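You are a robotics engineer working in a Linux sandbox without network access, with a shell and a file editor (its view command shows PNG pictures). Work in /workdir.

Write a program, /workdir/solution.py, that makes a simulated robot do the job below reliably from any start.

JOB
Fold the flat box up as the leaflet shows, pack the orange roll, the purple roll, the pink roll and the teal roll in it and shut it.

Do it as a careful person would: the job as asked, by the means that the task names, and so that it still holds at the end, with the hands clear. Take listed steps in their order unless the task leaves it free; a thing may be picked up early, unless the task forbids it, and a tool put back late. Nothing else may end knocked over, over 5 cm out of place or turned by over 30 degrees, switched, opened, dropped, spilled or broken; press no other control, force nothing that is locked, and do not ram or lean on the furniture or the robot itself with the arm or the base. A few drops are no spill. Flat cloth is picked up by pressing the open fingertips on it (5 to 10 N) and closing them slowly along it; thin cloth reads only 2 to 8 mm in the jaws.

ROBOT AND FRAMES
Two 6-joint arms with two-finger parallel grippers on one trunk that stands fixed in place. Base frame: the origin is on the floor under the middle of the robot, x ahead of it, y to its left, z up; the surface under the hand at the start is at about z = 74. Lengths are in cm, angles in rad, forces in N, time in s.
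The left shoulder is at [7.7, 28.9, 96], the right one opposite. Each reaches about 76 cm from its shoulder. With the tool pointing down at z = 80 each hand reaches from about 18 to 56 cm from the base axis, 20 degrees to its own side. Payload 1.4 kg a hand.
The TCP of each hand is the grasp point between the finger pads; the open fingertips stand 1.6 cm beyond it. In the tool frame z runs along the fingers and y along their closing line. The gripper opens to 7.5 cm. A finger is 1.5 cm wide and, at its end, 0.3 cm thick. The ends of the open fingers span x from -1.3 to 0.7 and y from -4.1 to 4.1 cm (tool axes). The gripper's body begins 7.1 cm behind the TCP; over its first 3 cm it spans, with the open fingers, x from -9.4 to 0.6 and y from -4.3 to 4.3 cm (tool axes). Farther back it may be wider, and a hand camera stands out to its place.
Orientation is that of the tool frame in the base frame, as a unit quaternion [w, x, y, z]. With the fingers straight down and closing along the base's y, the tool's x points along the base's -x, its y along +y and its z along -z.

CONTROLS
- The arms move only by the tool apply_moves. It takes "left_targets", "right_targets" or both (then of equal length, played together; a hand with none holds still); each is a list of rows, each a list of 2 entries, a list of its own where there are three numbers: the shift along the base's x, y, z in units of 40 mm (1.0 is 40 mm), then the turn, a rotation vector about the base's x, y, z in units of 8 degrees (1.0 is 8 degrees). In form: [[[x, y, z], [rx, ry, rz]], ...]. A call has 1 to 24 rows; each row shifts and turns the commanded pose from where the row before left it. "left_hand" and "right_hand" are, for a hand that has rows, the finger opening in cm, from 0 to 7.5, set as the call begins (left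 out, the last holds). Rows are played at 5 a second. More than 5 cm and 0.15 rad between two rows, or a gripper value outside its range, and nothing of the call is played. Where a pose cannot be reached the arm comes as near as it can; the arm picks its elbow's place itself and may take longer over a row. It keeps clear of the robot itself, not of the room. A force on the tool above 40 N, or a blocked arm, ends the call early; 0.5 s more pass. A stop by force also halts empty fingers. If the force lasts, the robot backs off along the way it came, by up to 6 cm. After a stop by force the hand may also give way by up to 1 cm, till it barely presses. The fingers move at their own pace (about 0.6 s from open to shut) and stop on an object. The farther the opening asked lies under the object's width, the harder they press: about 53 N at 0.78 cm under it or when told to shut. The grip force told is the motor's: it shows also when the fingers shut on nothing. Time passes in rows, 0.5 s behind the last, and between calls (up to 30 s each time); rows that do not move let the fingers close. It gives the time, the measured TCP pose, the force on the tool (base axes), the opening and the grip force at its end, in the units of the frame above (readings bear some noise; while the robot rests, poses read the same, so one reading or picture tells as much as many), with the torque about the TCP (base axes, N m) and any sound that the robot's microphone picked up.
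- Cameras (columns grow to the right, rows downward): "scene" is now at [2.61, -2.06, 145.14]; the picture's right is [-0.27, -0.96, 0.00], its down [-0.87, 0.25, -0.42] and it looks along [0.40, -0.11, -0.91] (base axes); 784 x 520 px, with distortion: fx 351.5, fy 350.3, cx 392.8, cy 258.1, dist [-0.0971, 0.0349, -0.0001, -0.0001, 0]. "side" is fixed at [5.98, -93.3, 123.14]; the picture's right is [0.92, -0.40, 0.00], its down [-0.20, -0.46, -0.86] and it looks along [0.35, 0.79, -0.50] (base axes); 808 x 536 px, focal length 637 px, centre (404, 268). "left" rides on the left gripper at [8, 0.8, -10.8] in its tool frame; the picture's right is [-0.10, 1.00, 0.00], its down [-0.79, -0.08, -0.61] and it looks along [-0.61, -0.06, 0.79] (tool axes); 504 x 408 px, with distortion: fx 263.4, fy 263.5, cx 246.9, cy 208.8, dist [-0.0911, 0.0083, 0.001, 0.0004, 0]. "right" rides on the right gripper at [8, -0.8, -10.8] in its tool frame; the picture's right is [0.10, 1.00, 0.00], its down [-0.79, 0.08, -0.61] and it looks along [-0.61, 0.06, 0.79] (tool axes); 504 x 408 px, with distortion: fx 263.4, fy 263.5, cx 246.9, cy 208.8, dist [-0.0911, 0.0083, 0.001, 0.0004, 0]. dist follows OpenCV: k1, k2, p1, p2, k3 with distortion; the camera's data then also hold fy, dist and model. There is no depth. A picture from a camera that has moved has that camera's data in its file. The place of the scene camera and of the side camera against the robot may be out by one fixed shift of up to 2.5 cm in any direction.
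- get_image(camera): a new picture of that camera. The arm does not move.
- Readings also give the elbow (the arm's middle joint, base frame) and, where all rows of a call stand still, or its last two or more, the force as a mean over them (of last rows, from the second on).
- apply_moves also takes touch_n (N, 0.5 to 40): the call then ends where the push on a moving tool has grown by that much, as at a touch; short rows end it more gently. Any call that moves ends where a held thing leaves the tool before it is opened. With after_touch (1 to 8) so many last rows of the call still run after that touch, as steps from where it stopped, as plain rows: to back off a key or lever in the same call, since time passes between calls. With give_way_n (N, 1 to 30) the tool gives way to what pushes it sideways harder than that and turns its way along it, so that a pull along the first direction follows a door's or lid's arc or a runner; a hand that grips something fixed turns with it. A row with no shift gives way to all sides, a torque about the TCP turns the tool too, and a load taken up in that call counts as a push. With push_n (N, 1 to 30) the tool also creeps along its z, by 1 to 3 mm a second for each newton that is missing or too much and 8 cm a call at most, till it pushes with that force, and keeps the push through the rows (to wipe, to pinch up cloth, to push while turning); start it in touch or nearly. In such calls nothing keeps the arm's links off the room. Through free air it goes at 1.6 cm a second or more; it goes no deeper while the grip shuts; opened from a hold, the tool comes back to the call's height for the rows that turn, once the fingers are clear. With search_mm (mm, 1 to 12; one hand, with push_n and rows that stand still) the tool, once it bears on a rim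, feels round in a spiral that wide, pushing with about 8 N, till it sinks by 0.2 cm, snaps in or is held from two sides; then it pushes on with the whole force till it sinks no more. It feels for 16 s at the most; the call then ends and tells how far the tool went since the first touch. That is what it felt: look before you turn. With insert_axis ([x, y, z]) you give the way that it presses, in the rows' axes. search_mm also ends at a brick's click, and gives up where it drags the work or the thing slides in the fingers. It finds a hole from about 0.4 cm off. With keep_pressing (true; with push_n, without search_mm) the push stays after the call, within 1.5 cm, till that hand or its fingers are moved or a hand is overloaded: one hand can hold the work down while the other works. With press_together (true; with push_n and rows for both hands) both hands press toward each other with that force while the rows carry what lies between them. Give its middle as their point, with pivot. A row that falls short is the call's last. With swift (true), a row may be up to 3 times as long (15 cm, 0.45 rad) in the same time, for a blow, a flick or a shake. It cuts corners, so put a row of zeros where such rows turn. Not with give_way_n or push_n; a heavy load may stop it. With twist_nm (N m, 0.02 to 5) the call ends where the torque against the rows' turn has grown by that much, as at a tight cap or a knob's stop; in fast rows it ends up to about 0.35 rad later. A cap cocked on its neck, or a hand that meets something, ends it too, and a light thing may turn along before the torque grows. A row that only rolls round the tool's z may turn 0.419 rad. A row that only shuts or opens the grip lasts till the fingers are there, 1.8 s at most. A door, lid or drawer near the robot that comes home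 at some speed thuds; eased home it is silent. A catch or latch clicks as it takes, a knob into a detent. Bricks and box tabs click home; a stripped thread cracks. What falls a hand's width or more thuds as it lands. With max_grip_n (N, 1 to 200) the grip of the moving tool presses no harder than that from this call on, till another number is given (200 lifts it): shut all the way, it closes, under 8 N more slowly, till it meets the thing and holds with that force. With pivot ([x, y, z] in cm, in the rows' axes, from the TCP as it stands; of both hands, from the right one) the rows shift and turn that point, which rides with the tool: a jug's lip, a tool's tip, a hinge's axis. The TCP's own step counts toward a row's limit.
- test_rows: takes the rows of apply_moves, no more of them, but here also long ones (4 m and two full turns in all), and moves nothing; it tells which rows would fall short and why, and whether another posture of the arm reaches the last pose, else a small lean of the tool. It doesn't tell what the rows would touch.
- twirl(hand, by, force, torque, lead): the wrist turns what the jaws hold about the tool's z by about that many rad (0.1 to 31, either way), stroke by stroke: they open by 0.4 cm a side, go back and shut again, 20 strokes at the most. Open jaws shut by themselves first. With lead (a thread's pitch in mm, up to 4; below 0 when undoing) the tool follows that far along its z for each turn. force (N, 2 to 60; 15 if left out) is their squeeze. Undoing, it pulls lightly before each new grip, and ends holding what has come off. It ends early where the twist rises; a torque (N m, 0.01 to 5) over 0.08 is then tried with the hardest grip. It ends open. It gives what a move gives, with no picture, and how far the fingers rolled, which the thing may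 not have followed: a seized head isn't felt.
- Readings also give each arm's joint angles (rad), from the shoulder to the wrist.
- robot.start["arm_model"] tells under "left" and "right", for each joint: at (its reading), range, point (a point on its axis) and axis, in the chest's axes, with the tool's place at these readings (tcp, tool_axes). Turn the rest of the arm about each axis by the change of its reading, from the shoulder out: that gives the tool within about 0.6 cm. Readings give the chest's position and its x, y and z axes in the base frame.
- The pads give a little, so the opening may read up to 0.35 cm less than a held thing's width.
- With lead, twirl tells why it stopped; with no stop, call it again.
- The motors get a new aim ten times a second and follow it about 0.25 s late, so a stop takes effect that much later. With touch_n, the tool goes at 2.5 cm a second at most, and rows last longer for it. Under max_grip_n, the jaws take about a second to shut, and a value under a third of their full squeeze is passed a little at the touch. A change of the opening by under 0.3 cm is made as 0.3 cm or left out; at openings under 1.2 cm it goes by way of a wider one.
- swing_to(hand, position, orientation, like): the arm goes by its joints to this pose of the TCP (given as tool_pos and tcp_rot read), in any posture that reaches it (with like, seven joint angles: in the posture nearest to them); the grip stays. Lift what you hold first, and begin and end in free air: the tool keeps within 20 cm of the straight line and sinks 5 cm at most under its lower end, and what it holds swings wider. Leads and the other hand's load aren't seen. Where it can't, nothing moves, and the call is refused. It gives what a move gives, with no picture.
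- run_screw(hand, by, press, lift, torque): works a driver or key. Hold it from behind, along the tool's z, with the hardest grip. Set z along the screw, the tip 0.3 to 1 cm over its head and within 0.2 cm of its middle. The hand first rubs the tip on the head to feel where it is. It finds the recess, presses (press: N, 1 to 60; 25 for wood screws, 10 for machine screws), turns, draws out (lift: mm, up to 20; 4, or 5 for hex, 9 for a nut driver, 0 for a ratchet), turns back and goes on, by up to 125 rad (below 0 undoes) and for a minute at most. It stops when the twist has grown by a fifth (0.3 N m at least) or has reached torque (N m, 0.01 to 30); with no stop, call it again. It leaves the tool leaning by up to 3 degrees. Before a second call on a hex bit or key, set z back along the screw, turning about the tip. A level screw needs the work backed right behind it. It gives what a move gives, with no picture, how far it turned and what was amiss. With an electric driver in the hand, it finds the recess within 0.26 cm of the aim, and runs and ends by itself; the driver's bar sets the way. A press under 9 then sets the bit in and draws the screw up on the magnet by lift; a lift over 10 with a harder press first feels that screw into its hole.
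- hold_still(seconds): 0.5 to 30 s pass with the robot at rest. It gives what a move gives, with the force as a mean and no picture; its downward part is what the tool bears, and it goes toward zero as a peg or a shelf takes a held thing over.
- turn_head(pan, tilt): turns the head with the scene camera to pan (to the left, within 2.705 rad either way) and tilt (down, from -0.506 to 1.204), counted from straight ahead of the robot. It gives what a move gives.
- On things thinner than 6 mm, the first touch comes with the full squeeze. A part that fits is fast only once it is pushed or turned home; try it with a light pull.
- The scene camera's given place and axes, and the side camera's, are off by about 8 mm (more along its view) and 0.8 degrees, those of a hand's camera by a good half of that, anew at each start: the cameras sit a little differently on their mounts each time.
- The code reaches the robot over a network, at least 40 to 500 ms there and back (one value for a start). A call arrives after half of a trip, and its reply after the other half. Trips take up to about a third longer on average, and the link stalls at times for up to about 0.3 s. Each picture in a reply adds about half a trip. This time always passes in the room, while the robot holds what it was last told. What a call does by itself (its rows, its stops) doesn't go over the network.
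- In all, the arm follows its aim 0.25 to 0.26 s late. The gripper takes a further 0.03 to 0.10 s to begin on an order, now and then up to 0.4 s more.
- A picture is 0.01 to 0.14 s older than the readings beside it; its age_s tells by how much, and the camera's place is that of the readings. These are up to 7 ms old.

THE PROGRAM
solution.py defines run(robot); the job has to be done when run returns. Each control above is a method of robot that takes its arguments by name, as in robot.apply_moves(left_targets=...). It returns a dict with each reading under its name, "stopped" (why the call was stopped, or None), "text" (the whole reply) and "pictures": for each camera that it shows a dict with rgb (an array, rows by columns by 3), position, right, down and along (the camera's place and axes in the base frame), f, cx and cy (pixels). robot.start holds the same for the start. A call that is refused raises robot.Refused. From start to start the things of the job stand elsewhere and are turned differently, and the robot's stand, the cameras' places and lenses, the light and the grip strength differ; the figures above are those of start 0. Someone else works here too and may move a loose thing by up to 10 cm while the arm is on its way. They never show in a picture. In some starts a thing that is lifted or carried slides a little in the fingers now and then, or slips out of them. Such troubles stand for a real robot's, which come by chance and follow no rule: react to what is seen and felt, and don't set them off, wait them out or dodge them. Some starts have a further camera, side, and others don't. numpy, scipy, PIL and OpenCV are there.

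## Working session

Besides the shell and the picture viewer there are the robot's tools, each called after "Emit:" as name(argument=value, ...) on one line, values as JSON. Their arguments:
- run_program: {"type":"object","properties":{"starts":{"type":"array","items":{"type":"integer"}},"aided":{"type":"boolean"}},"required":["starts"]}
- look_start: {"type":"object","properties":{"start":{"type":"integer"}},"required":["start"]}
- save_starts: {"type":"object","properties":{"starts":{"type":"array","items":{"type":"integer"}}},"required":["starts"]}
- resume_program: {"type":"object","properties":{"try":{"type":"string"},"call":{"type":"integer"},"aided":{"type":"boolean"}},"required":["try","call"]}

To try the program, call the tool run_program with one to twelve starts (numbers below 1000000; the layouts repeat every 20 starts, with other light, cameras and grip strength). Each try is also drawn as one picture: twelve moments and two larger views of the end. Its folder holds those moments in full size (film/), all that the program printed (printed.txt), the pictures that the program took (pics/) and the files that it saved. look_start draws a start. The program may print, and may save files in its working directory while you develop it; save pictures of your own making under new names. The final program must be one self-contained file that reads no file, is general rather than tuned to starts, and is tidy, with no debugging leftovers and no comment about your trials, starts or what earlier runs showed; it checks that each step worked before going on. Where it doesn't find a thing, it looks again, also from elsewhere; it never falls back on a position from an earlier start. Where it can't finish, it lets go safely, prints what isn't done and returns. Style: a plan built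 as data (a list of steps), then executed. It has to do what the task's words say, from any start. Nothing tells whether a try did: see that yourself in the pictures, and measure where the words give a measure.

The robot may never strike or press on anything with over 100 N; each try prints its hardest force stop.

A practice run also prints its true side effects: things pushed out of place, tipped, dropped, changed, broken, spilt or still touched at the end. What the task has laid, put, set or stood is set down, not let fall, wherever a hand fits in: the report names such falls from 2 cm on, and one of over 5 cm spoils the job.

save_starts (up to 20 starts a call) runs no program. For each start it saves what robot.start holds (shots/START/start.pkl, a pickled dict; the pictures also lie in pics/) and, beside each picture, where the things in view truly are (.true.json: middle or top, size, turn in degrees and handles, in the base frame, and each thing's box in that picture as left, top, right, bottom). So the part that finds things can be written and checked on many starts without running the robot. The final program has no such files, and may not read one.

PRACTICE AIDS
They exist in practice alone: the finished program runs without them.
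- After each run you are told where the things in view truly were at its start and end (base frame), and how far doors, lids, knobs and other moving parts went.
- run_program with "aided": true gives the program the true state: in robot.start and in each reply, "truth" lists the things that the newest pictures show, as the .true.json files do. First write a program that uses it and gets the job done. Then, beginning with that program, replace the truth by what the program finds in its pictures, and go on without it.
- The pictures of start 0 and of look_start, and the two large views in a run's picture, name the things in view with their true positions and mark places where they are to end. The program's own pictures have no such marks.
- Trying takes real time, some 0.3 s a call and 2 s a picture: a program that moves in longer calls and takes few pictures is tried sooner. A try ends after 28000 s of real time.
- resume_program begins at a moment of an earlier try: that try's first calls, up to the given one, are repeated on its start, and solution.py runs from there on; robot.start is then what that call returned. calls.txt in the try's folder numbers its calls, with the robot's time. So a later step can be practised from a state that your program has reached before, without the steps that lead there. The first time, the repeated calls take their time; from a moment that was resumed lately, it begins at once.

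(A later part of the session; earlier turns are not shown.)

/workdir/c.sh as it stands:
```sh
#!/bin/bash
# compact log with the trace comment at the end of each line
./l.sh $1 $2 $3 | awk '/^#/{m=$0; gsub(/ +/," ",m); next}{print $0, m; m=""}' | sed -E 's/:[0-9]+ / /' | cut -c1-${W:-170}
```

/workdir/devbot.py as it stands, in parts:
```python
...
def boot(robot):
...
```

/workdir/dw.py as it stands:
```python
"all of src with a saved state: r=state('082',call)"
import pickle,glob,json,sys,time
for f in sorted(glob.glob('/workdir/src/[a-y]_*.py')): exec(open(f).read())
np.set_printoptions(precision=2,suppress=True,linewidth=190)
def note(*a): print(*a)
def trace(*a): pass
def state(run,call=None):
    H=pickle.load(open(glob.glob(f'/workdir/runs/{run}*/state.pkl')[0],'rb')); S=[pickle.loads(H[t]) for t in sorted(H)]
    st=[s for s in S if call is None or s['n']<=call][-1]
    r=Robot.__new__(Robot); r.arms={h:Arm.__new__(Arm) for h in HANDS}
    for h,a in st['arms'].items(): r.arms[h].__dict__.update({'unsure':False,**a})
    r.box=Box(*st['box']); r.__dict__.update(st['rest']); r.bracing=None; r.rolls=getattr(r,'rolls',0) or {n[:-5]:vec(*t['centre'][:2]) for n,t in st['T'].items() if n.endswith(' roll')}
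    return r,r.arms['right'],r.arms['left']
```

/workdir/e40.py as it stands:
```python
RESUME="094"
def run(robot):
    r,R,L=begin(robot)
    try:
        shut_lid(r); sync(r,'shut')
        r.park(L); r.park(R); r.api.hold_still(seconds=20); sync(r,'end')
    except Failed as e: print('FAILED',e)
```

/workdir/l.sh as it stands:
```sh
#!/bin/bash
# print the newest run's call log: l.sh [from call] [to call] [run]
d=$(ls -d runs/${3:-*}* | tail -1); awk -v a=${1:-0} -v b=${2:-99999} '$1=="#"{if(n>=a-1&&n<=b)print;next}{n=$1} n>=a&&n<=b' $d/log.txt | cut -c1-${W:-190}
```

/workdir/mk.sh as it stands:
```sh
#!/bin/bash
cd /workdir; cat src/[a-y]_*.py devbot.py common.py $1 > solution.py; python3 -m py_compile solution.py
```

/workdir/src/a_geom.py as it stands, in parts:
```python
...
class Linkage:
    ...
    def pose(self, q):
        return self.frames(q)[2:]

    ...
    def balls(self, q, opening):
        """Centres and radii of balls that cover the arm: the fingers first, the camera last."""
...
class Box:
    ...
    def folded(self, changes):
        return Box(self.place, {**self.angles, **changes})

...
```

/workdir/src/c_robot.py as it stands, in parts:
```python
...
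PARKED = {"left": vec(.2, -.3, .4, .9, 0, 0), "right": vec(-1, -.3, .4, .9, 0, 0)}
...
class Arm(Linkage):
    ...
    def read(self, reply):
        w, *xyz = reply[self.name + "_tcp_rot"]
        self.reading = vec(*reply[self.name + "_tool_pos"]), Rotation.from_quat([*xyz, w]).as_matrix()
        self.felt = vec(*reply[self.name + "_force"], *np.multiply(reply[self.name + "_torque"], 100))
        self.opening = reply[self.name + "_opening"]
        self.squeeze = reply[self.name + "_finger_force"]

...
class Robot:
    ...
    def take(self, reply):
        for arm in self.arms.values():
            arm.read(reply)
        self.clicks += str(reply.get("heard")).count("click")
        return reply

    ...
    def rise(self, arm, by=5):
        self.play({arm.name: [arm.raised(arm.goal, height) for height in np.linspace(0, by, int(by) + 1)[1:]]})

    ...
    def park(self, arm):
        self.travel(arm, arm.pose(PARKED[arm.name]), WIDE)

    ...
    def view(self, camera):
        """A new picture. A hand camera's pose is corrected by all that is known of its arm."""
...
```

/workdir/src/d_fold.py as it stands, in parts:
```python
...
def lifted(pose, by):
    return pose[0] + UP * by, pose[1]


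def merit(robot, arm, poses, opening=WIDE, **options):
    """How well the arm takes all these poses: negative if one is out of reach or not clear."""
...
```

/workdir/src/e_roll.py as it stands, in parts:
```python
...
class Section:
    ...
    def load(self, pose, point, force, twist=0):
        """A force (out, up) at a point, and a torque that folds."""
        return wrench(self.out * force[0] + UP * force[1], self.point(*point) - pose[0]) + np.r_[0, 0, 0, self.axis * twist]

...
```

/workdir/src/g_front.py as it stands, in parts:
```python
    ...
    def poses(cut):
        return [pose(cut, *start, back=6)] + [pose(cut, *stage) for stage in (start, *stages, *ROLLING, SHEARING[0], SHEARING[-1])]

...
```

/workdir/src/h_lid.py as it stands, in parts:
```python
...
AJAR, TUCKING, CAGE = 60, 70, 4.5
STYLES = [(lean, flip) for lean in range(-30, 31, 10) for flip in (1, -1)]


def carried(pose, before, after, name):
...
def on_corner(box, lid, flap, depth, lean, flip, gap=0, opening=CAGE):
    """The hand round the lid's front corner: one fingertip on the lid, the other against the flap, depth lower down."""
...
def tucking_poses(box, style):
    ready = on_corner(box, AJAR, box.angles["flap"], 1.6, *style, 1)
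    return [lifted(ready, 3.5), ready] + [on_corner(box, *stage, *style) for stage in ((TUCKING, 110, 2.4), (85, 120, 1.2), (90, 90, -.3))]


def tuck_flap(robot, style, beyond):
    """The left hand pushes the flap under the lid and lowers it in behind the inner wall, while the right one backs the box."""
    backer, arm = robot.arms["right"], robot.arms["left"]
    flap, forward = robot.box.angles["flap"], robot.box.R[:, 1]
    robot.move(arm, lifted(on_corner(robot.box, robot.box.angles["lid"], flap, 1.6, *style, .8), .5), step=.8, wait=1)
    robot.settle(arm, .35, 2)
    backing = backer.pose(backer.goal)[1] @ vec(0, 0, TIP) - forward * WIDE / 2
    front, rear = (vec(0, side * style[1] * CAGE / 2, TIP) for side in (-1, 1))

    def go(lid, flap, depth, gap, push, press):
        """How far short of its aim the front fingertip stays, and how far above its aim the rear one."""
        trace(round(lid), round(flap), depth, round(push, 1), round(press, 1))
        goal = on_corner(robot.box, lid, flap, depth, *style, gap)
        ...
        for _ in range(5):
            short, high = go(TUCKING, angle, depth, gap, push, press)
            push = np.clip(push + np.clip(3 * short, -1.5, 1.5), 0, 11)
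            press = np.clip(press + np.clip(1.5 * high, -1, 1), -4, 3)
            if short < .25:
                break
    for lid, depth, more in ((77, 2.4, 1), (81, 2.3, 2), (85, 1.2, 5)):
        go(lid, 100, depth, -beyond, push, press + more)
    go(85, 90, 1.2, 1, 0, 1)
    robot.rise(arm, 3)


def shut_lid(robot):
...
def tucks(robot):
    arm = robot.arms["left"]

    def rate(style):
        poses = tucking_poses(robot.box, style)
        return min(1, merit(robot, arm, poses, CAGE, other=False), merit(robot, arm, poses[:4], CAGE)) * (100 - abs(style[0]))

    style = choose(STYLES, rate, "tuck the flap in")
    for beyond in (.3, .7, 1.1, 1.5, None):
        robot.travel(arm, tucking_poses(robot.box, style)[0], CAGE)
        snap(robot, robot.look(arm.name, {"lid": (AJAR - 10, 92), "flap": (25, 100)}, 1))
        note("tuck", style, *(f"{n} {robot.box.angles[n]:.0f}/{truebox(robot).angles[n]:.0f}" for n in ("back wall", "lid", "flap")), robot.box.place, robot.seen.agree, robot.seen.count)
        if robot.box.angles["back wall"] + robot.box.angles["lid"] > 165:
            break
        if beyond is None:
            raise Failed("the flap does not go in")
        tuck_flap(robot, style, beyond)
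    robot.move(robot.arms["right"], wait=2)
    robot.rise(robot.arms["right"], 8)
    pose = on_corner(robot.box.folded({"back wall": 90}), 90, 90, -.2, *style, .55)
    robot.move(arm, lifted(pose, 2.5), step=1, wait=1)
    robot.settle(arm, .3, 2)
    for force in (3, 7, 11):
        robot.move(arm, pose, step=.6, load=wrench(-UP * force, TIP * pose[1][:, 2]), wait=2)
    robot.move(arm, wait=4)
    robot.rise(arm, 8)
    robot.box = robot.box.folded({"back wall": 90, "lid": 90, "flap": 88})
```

```bash
cd /workdir && python3 - <<'E'
s=open('src/h_lid.py').read()
s=s.replace('''    ready = on_corner(box, AJAR, box.angles["flap"], 1.6, *style, 1)
    return [lifted(ready, 3.5), ready] + [on_corner(box, *stage, *style) for stage in ((TUCKING, 110, 2.4), (85, 120, 1.2), (90, 90, -.3))]
''','''    ready = on_corner(box, AJAR + 2, box.angles["flap"], 2.5, *style, .6)
    stages = (TUCKING, 55, 1.6), (TUCKING, 110, 2.4), (85, 120, 1.2), (90, 90, -.1)
    return [lifted(ready, 2.5)] + [on_corner(box, *stage, *style) for stage in stages]
''')
s=s.replace('robot.box.angles["lid"], flap, 1.6, *style, .8), .5)','robot.box.angles["lid"], flap, 2.3, *style, .6), .5)')
s=s.replace('''        poses = tucking_poses(robot.box, style)
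        return min(1, merit(robot, arm, poses, CAGE, other=False), merit(robot, arm, poses[:4], CAGE)) * (100 - abs(style[0]))
''','''        poses, shut = tucking_poses(robot.box, style), robot.box.folded({"lid": 90})
        return min(1, merit(robot, arm, poses, CAGE, box=shut, other=False), merit(robot, arm, poses[:4], CAGE, box=shut)) * (100 - abs(style[0]))
''')
s=s.replace("90, 90, -.2, *style, .55)","90, 90, -.1, *style, .55)").replace("range(-30, 31, 10) for flip in (1, -1)]\n\n","range(-40, 41, 10) for flip in (1, -1)]\n\n")
open('src/h_lid.py','w').write(s)
E
grep -n STYLES src/h_lid.py | head -2; ./mk.sh e40.py && python3 mock.py 18 896 2>&1 | tail -12
```

```text
8:STYLES = [(lean, flip) for lean in range(-40, 41, 10) for flip in (1, -1)]
109:    style = choose(STYLES, lambda s: min(1, merit(robot, arm, sweep(robot.box, s), other=False)) * (100 - abs(s[0])), "shut the lid")
shut (-10, 1)
brace left [-0.   8.3  4.2] [ 0.2 -0.7 -0.7]
== ajar: call 931
tuck (20, -1) back wall 90/21 lid 61/-0 flap 49/48 [ 39.35 -15.9   -9.08] 116 121
tuck (20, -1) back wall 90/21 lid 62/-0 flap 49/48 [ 39.32 -15.86  -9.16] 123 126
tuck (20, -1) back wall 90/21 lid 61/-0 flap 50/48 [ 39.29 -15.83  -9.21] 112 117
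tuck (20, -1) back wall 90/21 lid 62/-0 flap 50/48 [ 39.28 -15.79  -9.2 ] 111 116
tuck (20, -1) back wall 90/21 lid 62/-0 flap 50/48 [ 39.28 -15.71  -9.17] 120 124
FAILED the flap does not go in
```

```bash
cd /workdir && python3 - <<'E'
s=open('src/h_lid.py').read()
s=s.replace('''    go(85, 90, 1.2, 1, 0, 1)
    robot.rise(arm, 3)
''','''    go(85, 90, 1.2, 1, 0, 1)
    robot.rise(arm, 7)
    robot.box = robot.box.folded({"lid": 84, "flap": 96})
''')
open('src/h_lid.py','w').write(s)
E
./mk.sh e40.py && python3 mock.py 18 896 2>&1 | tail -5
```

```text
== ajar: call 931
tuck (20, -1) back wall 90/21 lid 61/-0 flap 49/48 [ 39.35 -15.9   -9.08] 116 121
tuck (20, -1) back wall 90/21 lid 85/-0 flap 85/48 [ 39.45 -15.95  -9.08] 151 153
== shut: call 955
== end: call 959
```

Emit:
resume_program(try="094_start18", call=896, aided=true)

```text
start 18: the program ran to its end; ended at 1649 s after 68 calls; force stops 0; side effects: none; picture: runs/097_start18/film.png
truly, at the start (base frame, cm): flat box middle [39.5, -10.4, 74.1], turned 173.0 degrees; orange roll middle [35.6, 22.7, 75.5], turned -141.0 degrees; flat box inside top [39.4, -10.5, 74.3], turned 173.0 degrees; purple roll middle [35.4, 14.1, 75.5], turned -106.0 degrees; pink roll middle [44.2, 22.6, 75.5], turned -71.0 degrees; teal roll middle [44.0, 14.0, 75.5], turned -36.0 degrees; flat box right side middle [29.4, -9.2, 74.1], turned to 0.0 degrees (shut 90.0, open 0.0); flat box right front ear middle [30.7, 1.5, 74.1], turned to 0.0 degrees (shut 90.0, open 0.0); label roll tray middle [39.8, 18.4, 74.6], turned -91.0 degrees; flat box right back ear middle [28.2, -19.7, 74.1], turned to 0.0 degrees (shut 90.0, open 0.0); flat box front wall middle [40.7, 0.2, 74.1], turned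 to -0.0 degrees (shut 90.0, open 0.0); flat box wall top middle [40.9, 2.5, 74.1], turned to 0.0 degrees (shut 90.0, open 0.0); flat box back wall middle [38.2, -20.9, 74.1], turned to -0.0 degrees (shut 90.0, open 0.0); flat box inner wall middle [41.2, 4.7, 74.1], turned to 0.0 degrees (shut 90.0, open 0.0); flat box right lid wing middle [27.9, -30.2, 74.1], turned to 0.0 degrees (shut 90.0, open 0.0); flat box left side middle [49.5, -11.5, 74.1], turned to 0.0 degrees (shut 90.0, open 0.0)
truly, at the end (base frame, cm): flat box middle [38.4, -15.5, 74.1], turned 169.0 degrees; orange roll middle [34.4, -18.1, 75.4], turned -81.0 degrees; flat box inside top [38.4, -15.7, 74.3], turned 169.0 degrees; purple roll middle [40.7, -19.1, 75.4], turned -168.0 degrees; pink roll middle [35.9, -11.9, 75.4], turned -105.0 degrees; teal roll middle [41.5, -13.5, 75.4], turned -50.0 degrees; label roll tray middle [39.9, 18.1, 74.6], turned -90.0 degrees; flat box right back ear middle [31.0, -22.6, 76.1], turned to 89.2 degrees (shut 90.0, open 0.0); flat box back wall middle [36.8, -24.1, 76.1], turned to 86.9 degrees (shut 90.0, open 0.0)
truly, parts that move: flat box right side turns from 90 (shut) to 0 (open) degrees: 0 at the start, 0 to 89.4 on the way, 89.4 at the end; flat box right front ear turns from 90 (shut) to 0 (open) degrees: 0 at the start, 0 to 89.5 on the way, 89.5 at the end; flat box right back ear turns from 90 (shut) to 0 (open) degrees: 0 at the start, 0 to 90.1 on the way, 89.2 at the end; flat box front wall turns from 90 (shut) to 0 (open) degrees: -0 at the start, -0 to 89.3 on the way, 89.2 at the end; flat box wall top turns from 90 (shut) to 0 (open) degrees: 0 at the start, 0 to 90.8 on the way, 90.8 at the end; flat box back wall turns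 from 90 (shut) to 0 (open) degrees: -0 at the start, -0 to 90.7 on the way, 86.9 at the end; flat box inner wall turns from 90 (shut) to 0 (open) degrees: 0 at the start, 0 to 88.1 on the way, 88.1 at the end; flat box right lid wing turns from 90 (shut) to 0 (open) degrees: 0 at the start, 0 to 96.1 on the way, 94.9 at the end
shut (-10, 1)
brace left [-0.   8.3  4.2] [ 0.2 -0.7 -0.7]
== ajar: call 932
tuck (20, -1) back wall 93/91 lid 63/66 flap 54/48 [ 39.43 -15.31  -8.98] 107 115
tuck (20, -1) back wall 96/86 lid 81/90 flap 65/88 [ 38.41 -14.43  -8.89] 146 153
shut fs89/89 ns89/86 ffe90/90 nfe90/89 fbe89/89 nbe89/90 fw89/100 wt91/91 iw88/88 bw87/90 lid95/90 fwg92/90 nwg95/98 flap84/88 slid [-0.  -1.1 -2.1]
== shut: call 960
end fs89/89 ns89/89 ffe90/90 nfe90/90 fbe89/89 nbe89/89 fw89/89 wt91/91 iw88/88 bw87/87 lid95/95 fwg92/92 nwg95/95 flap84/84 slid [-0.  -1.1 -2.1]
== end: call 964
```

```bash
cd /workdir && ./c.sh 930 960 097 | sed -E 's/ T[-0-9,]+//g' | cut -c1-170
```

```text
930 lower_lid R4 e-0.8,-0.4,-1.0 r-2,2,-1 F1,-2,2 o7.4g0 | lid66 
931 lower_lid L4 e-0.2,-0.3,0.2 r1,0,0 F1,0,-2 o0.0g4 |  
932 lower_lid L6 e0.5,-0.2,0.0 r1,0,1 F3,-2,-2 o0.0g4 |  
933 travel L24 e-5.6,-0.4,3.0 r-5,8,0 F-5,4,-2 o4.5g0 d7/0.17/0.17 |  
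934 travel L6 e0.1,-0.1,0.4 r0,0,0 F1,0,2 o4.5g0 |  
936 tuck_flap L5 e-0.1,-0.1,0.3 r0,0,0 F-2,0,1 o4.5g0 |  # tuck (20, -1) back wall 93/91 lid 63/66 flap 54/48 [ 39.43 -15.31 -8.98] 107 115
937 go L5 e0.0,0.0,0.6 r0,0,0 F-4,4,-1 o4.5g0 R5 e-0.8,-0.2,-1.0 r-2,2,-1 F0,-1,0 o7.4g0 | lid67 # 70 54 1.6 0 0
938 go L5 e0.4,-0.4,0.5 r0,-1,0 F5,-2,1 o4.5g1 R5 e-0.8,-0.2,-1.0 r-2,2,-1 F0,-1,0 o7.4g1 | bw90 lid70 flap58 # 70 69 2 1.5 0
939 go L5 e0.3,0.3,0.0 r2,0,1 F5,-2,1 o4.5g1 R5 e-0.8,-0.2,-1.0 r-2,2,-1 F0,-2,0 o7.4g0 | lid74 # 70 85 2.3 0.9 0.7
940 go L5 e0.2,0.1,-0.1 r1,0,1 F5,-2,0 o4.5g1 R5 e-0.8,-0.2,-1.0 r-2,2,-1 F0,-3,1 o7.4g1 | flap62 # 70 85 2.3 1.9 0.6
941 go L5 e0.1,0.7,-0.2 r2,0,1 F1,3,3 o4.5g1 R5 e-0.8,-0.2,-1.0 r-2,2,-1 F1,-2,0 o7.4g2 | fbe89 nbe89 bw85 lid79 flap65 # 70 100 2.4 2.2 0.4
942 go L5 e-0.1,0.3,-0.2 r1,1,1 F-2,6,2 o4.5g1 R5 e-0.8,-0.2,-1.0 r-2,2,-1 F-1,-3,2 o7.4g2 | lid78 flap79 # 70 100 2.4 3.7 -0.0
943 go L5 e-0.1,-0.1,0.0 r0,1,0 F-1,4,2 o4.5g2 R5 e-0.8,-0.3,-1.0 r-2,2,-1 F-1,-4,1 o7.4g1 | flap87 # 70 100 2.4 4.5 -0.3
944 go L5 e0.3,-0.4,0.2 r1,0,0 F5,0,0 o4.5g2 R5 e-0.8,-0.2,-1.0 r-2,2,-1 F0,-3,1 o7.4g0 | lid83 flap93 # 77 100 2.4 4.2 0.6
945 go L5 e0.4,-0.4,0.3 r0,0,0 F5,0,2 o4.5g2 R5 e-0.8,-0.2,-1.0 r-2,2,-1 F-1,-3,1 o7.4g1 | bw86 lid86 nwg95 # 81 100 2.3 4.2 1.6
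946 go L5 e-0.2,-0.1,-0.5 r0,1,0 F-3,6,3 o4.5g0 R5 e-0.8,-0.2,-1.0 r-2,2,-1 F0,-3,1 o7.4g1 | lid90 flap88 B38.8,-16.7,-12.0 # 85 100 1.2 4.2 4.6
947 go L5 e-0.1,-0.5,-0.1 r0,0,0 F3,-3,-1 o4.5g0 R5 e-0.7,-0.3,-0.9 r-2,2,-1 F0,0,-1 o7.4g0 |  B38.4,-15.5,-11.0 # 85 90 1.2 0 1
948 rise L7 e0.2,-0.6,0.3 r-1,0,0 F0,0,-2 o4.5g0 |  
949 travel L6 e-0.2,0.1,0.3 r0,0,1 F-5,5,-2 o4.5g0 | fwg92 
951 tucks R3 e-0.7,-0.2,-0.9 r-2,2,-1 F-1,0,0 o7.4g0 |  # tuck (20, -1) back wall 96/86 lid 81/90 flap 65/88 [ 38.41 -14.43 -8.89] 146 153
952 rise R8 e0.1,-0.1,-0.4 r-2,0,-1 F0,0,-2 o7.4g0 |  
953 tucks L8 e0.2,-0.1,0.4 r0,0,1 F1,0,2 o4.5g0 |  
954 settle L2 e0.0,0.0,-0.1 r0,0,1 F1,0,1 o4.5g0 |  
955 tucks L7 e-0.5,0.4,-0.3 r1,1,1 F0,1,5 o4.5g1 | bw87 lid94 flap85 
956 tucks L3 e-0.1,0.1,0.1 r1,0,1 F2,-2,13 o4.5g0 |  
957 tucks L2 e-0.1,0.1,0.1 r1,0,0 F1,-2,16 o4.5g0 d7/0.16/0.09 |  
958 tucks L1 e-0.2,0.2,0.0 r1,0,1 F0,0,17 o4.5g1 d7/0.16/0.09 |  
959 tucks L5 e-0.5,0.6,-0.3 r2,1,1 F-3,3,4 o4.5g0 |  
960 rise L9 e0.5,-0.2,-0.3 r0,-1,1 F0,0,-1 o4.5g0 |  
```

```bash
cd /workdir && cat > e41.py <<'E'
RESUME=""
def run(robot):
    r=boot(robot)
    r.park(r.arms['right']); r.park(r.arms['left'])
    r.take(r.api.turn_head(pan=-.15,tilt=1.08))
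    v=r.view('scene')
    pickle.dump(({k:x for k,x in v.__dict__.items() if k not in('brown','light')},r.api.T),open('scene.pkl','wb'))
E
./mk.sh e41.py; python3 - <<'E'
from dw import *
r,R,L=state('094',932)
for a in (L,R): print(a.pose(PARKED[a.name])[0], a.balls(PARKED[a.name],7.4)[0].min(0),a.balls(PARKED[a.name],7.4)[0].max(0))
for i in range(20):
    s=pickle.load(open(f'shots/{i}/start.pkl','rb')); print(i,s['left_tool_pos'],s['right_tool_pos'],s['head pan, tilt'],'side' in s['pictures'])
E
```

```text
[ 33.91  35.63 102.15] [ 0.34 28.82 96.  ] [ 38.36  41.14 126.39]
[ 21.37 -53.97 102.15] [  2.86 -59.6   96.  ] [ 27.41 -25.14 126.39]
0 [31.96, 10.46, 95.06] [27.9, -18.11, 102.22] [-0.278, 1.14] True
1 [28.6, 43.1, 98.46] [37.67, -27.37, 95.07] [-0.279, 0.974] True
2 [33.47, 21.38, 95.14] [35.94, -15.89, 95.12] [0.019, 1.105] True
3 [32.9, 21.65, 95.15] [26.27, -7.1, 98.95] [0.065, 1.016] True
4 [30.64, 13.55, 95.06] [25.7, -8.89, 99.98] [0.141, 1.176] True
5 [35.81, 16.54, 95.09] [32.21, -8.0, 95.14] [0.01, 1.091] True
6 [31.63, 11.07, 95.08] [29.54, -15.46, 99.58] [-0.07, 0.944] True
7 [32.36, 22.67, 98.1] [26.41, -6.36, 100.55] [-0.133, 1.176] True
8 [28.61, 42.13, 94.93] [32.35, -22.66, 95.02] [0.099, 0.956] True
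9 [31.05, 23.91, 99.84] [26.87, -5.22, 95.12] [0.0, 1.061] True
10 [30.58, 12.93, 95.18] [25.99, -7.58, 100.09] [0.147, 1.187] True
11 [31.32, 10.87, 95.2] [32.87, -21.68, 95.16] [-0.396, 1.073] True
12 [31.22, 12.0, 98.24] [37.03, -22.94, 95.13] [-0.398, 0.918] True
13 [28.99, 41.32, 94.81] [34.01, -19.84, 95.09] [-0.15, 1.066] True
14 [31.26, 11.06, 95.19] [30.14, -13.86, 101.77] [-0.035, 1.134] True
15 [31.06, 10.96, 95.38] [32.39, -22.33, 99.21] [-0.464, 1.148] True
16 [28.09, 42.73, 94.94] [37.74, -21.9, 95.2] [-0.12, 1.136] True
17 [28.11, 44.15, 94.88] [28.08, -17.89, 101.98] [-0.443, 0.941] True
18 [32.28, 23.12, 99.7] [25.94, -7.53, 98.37] [0.021, 1.098] True
19 [31.12, 11.32, 95.08] [33.61, -20.49, 94.98] [-0.194, 1.133] True
```

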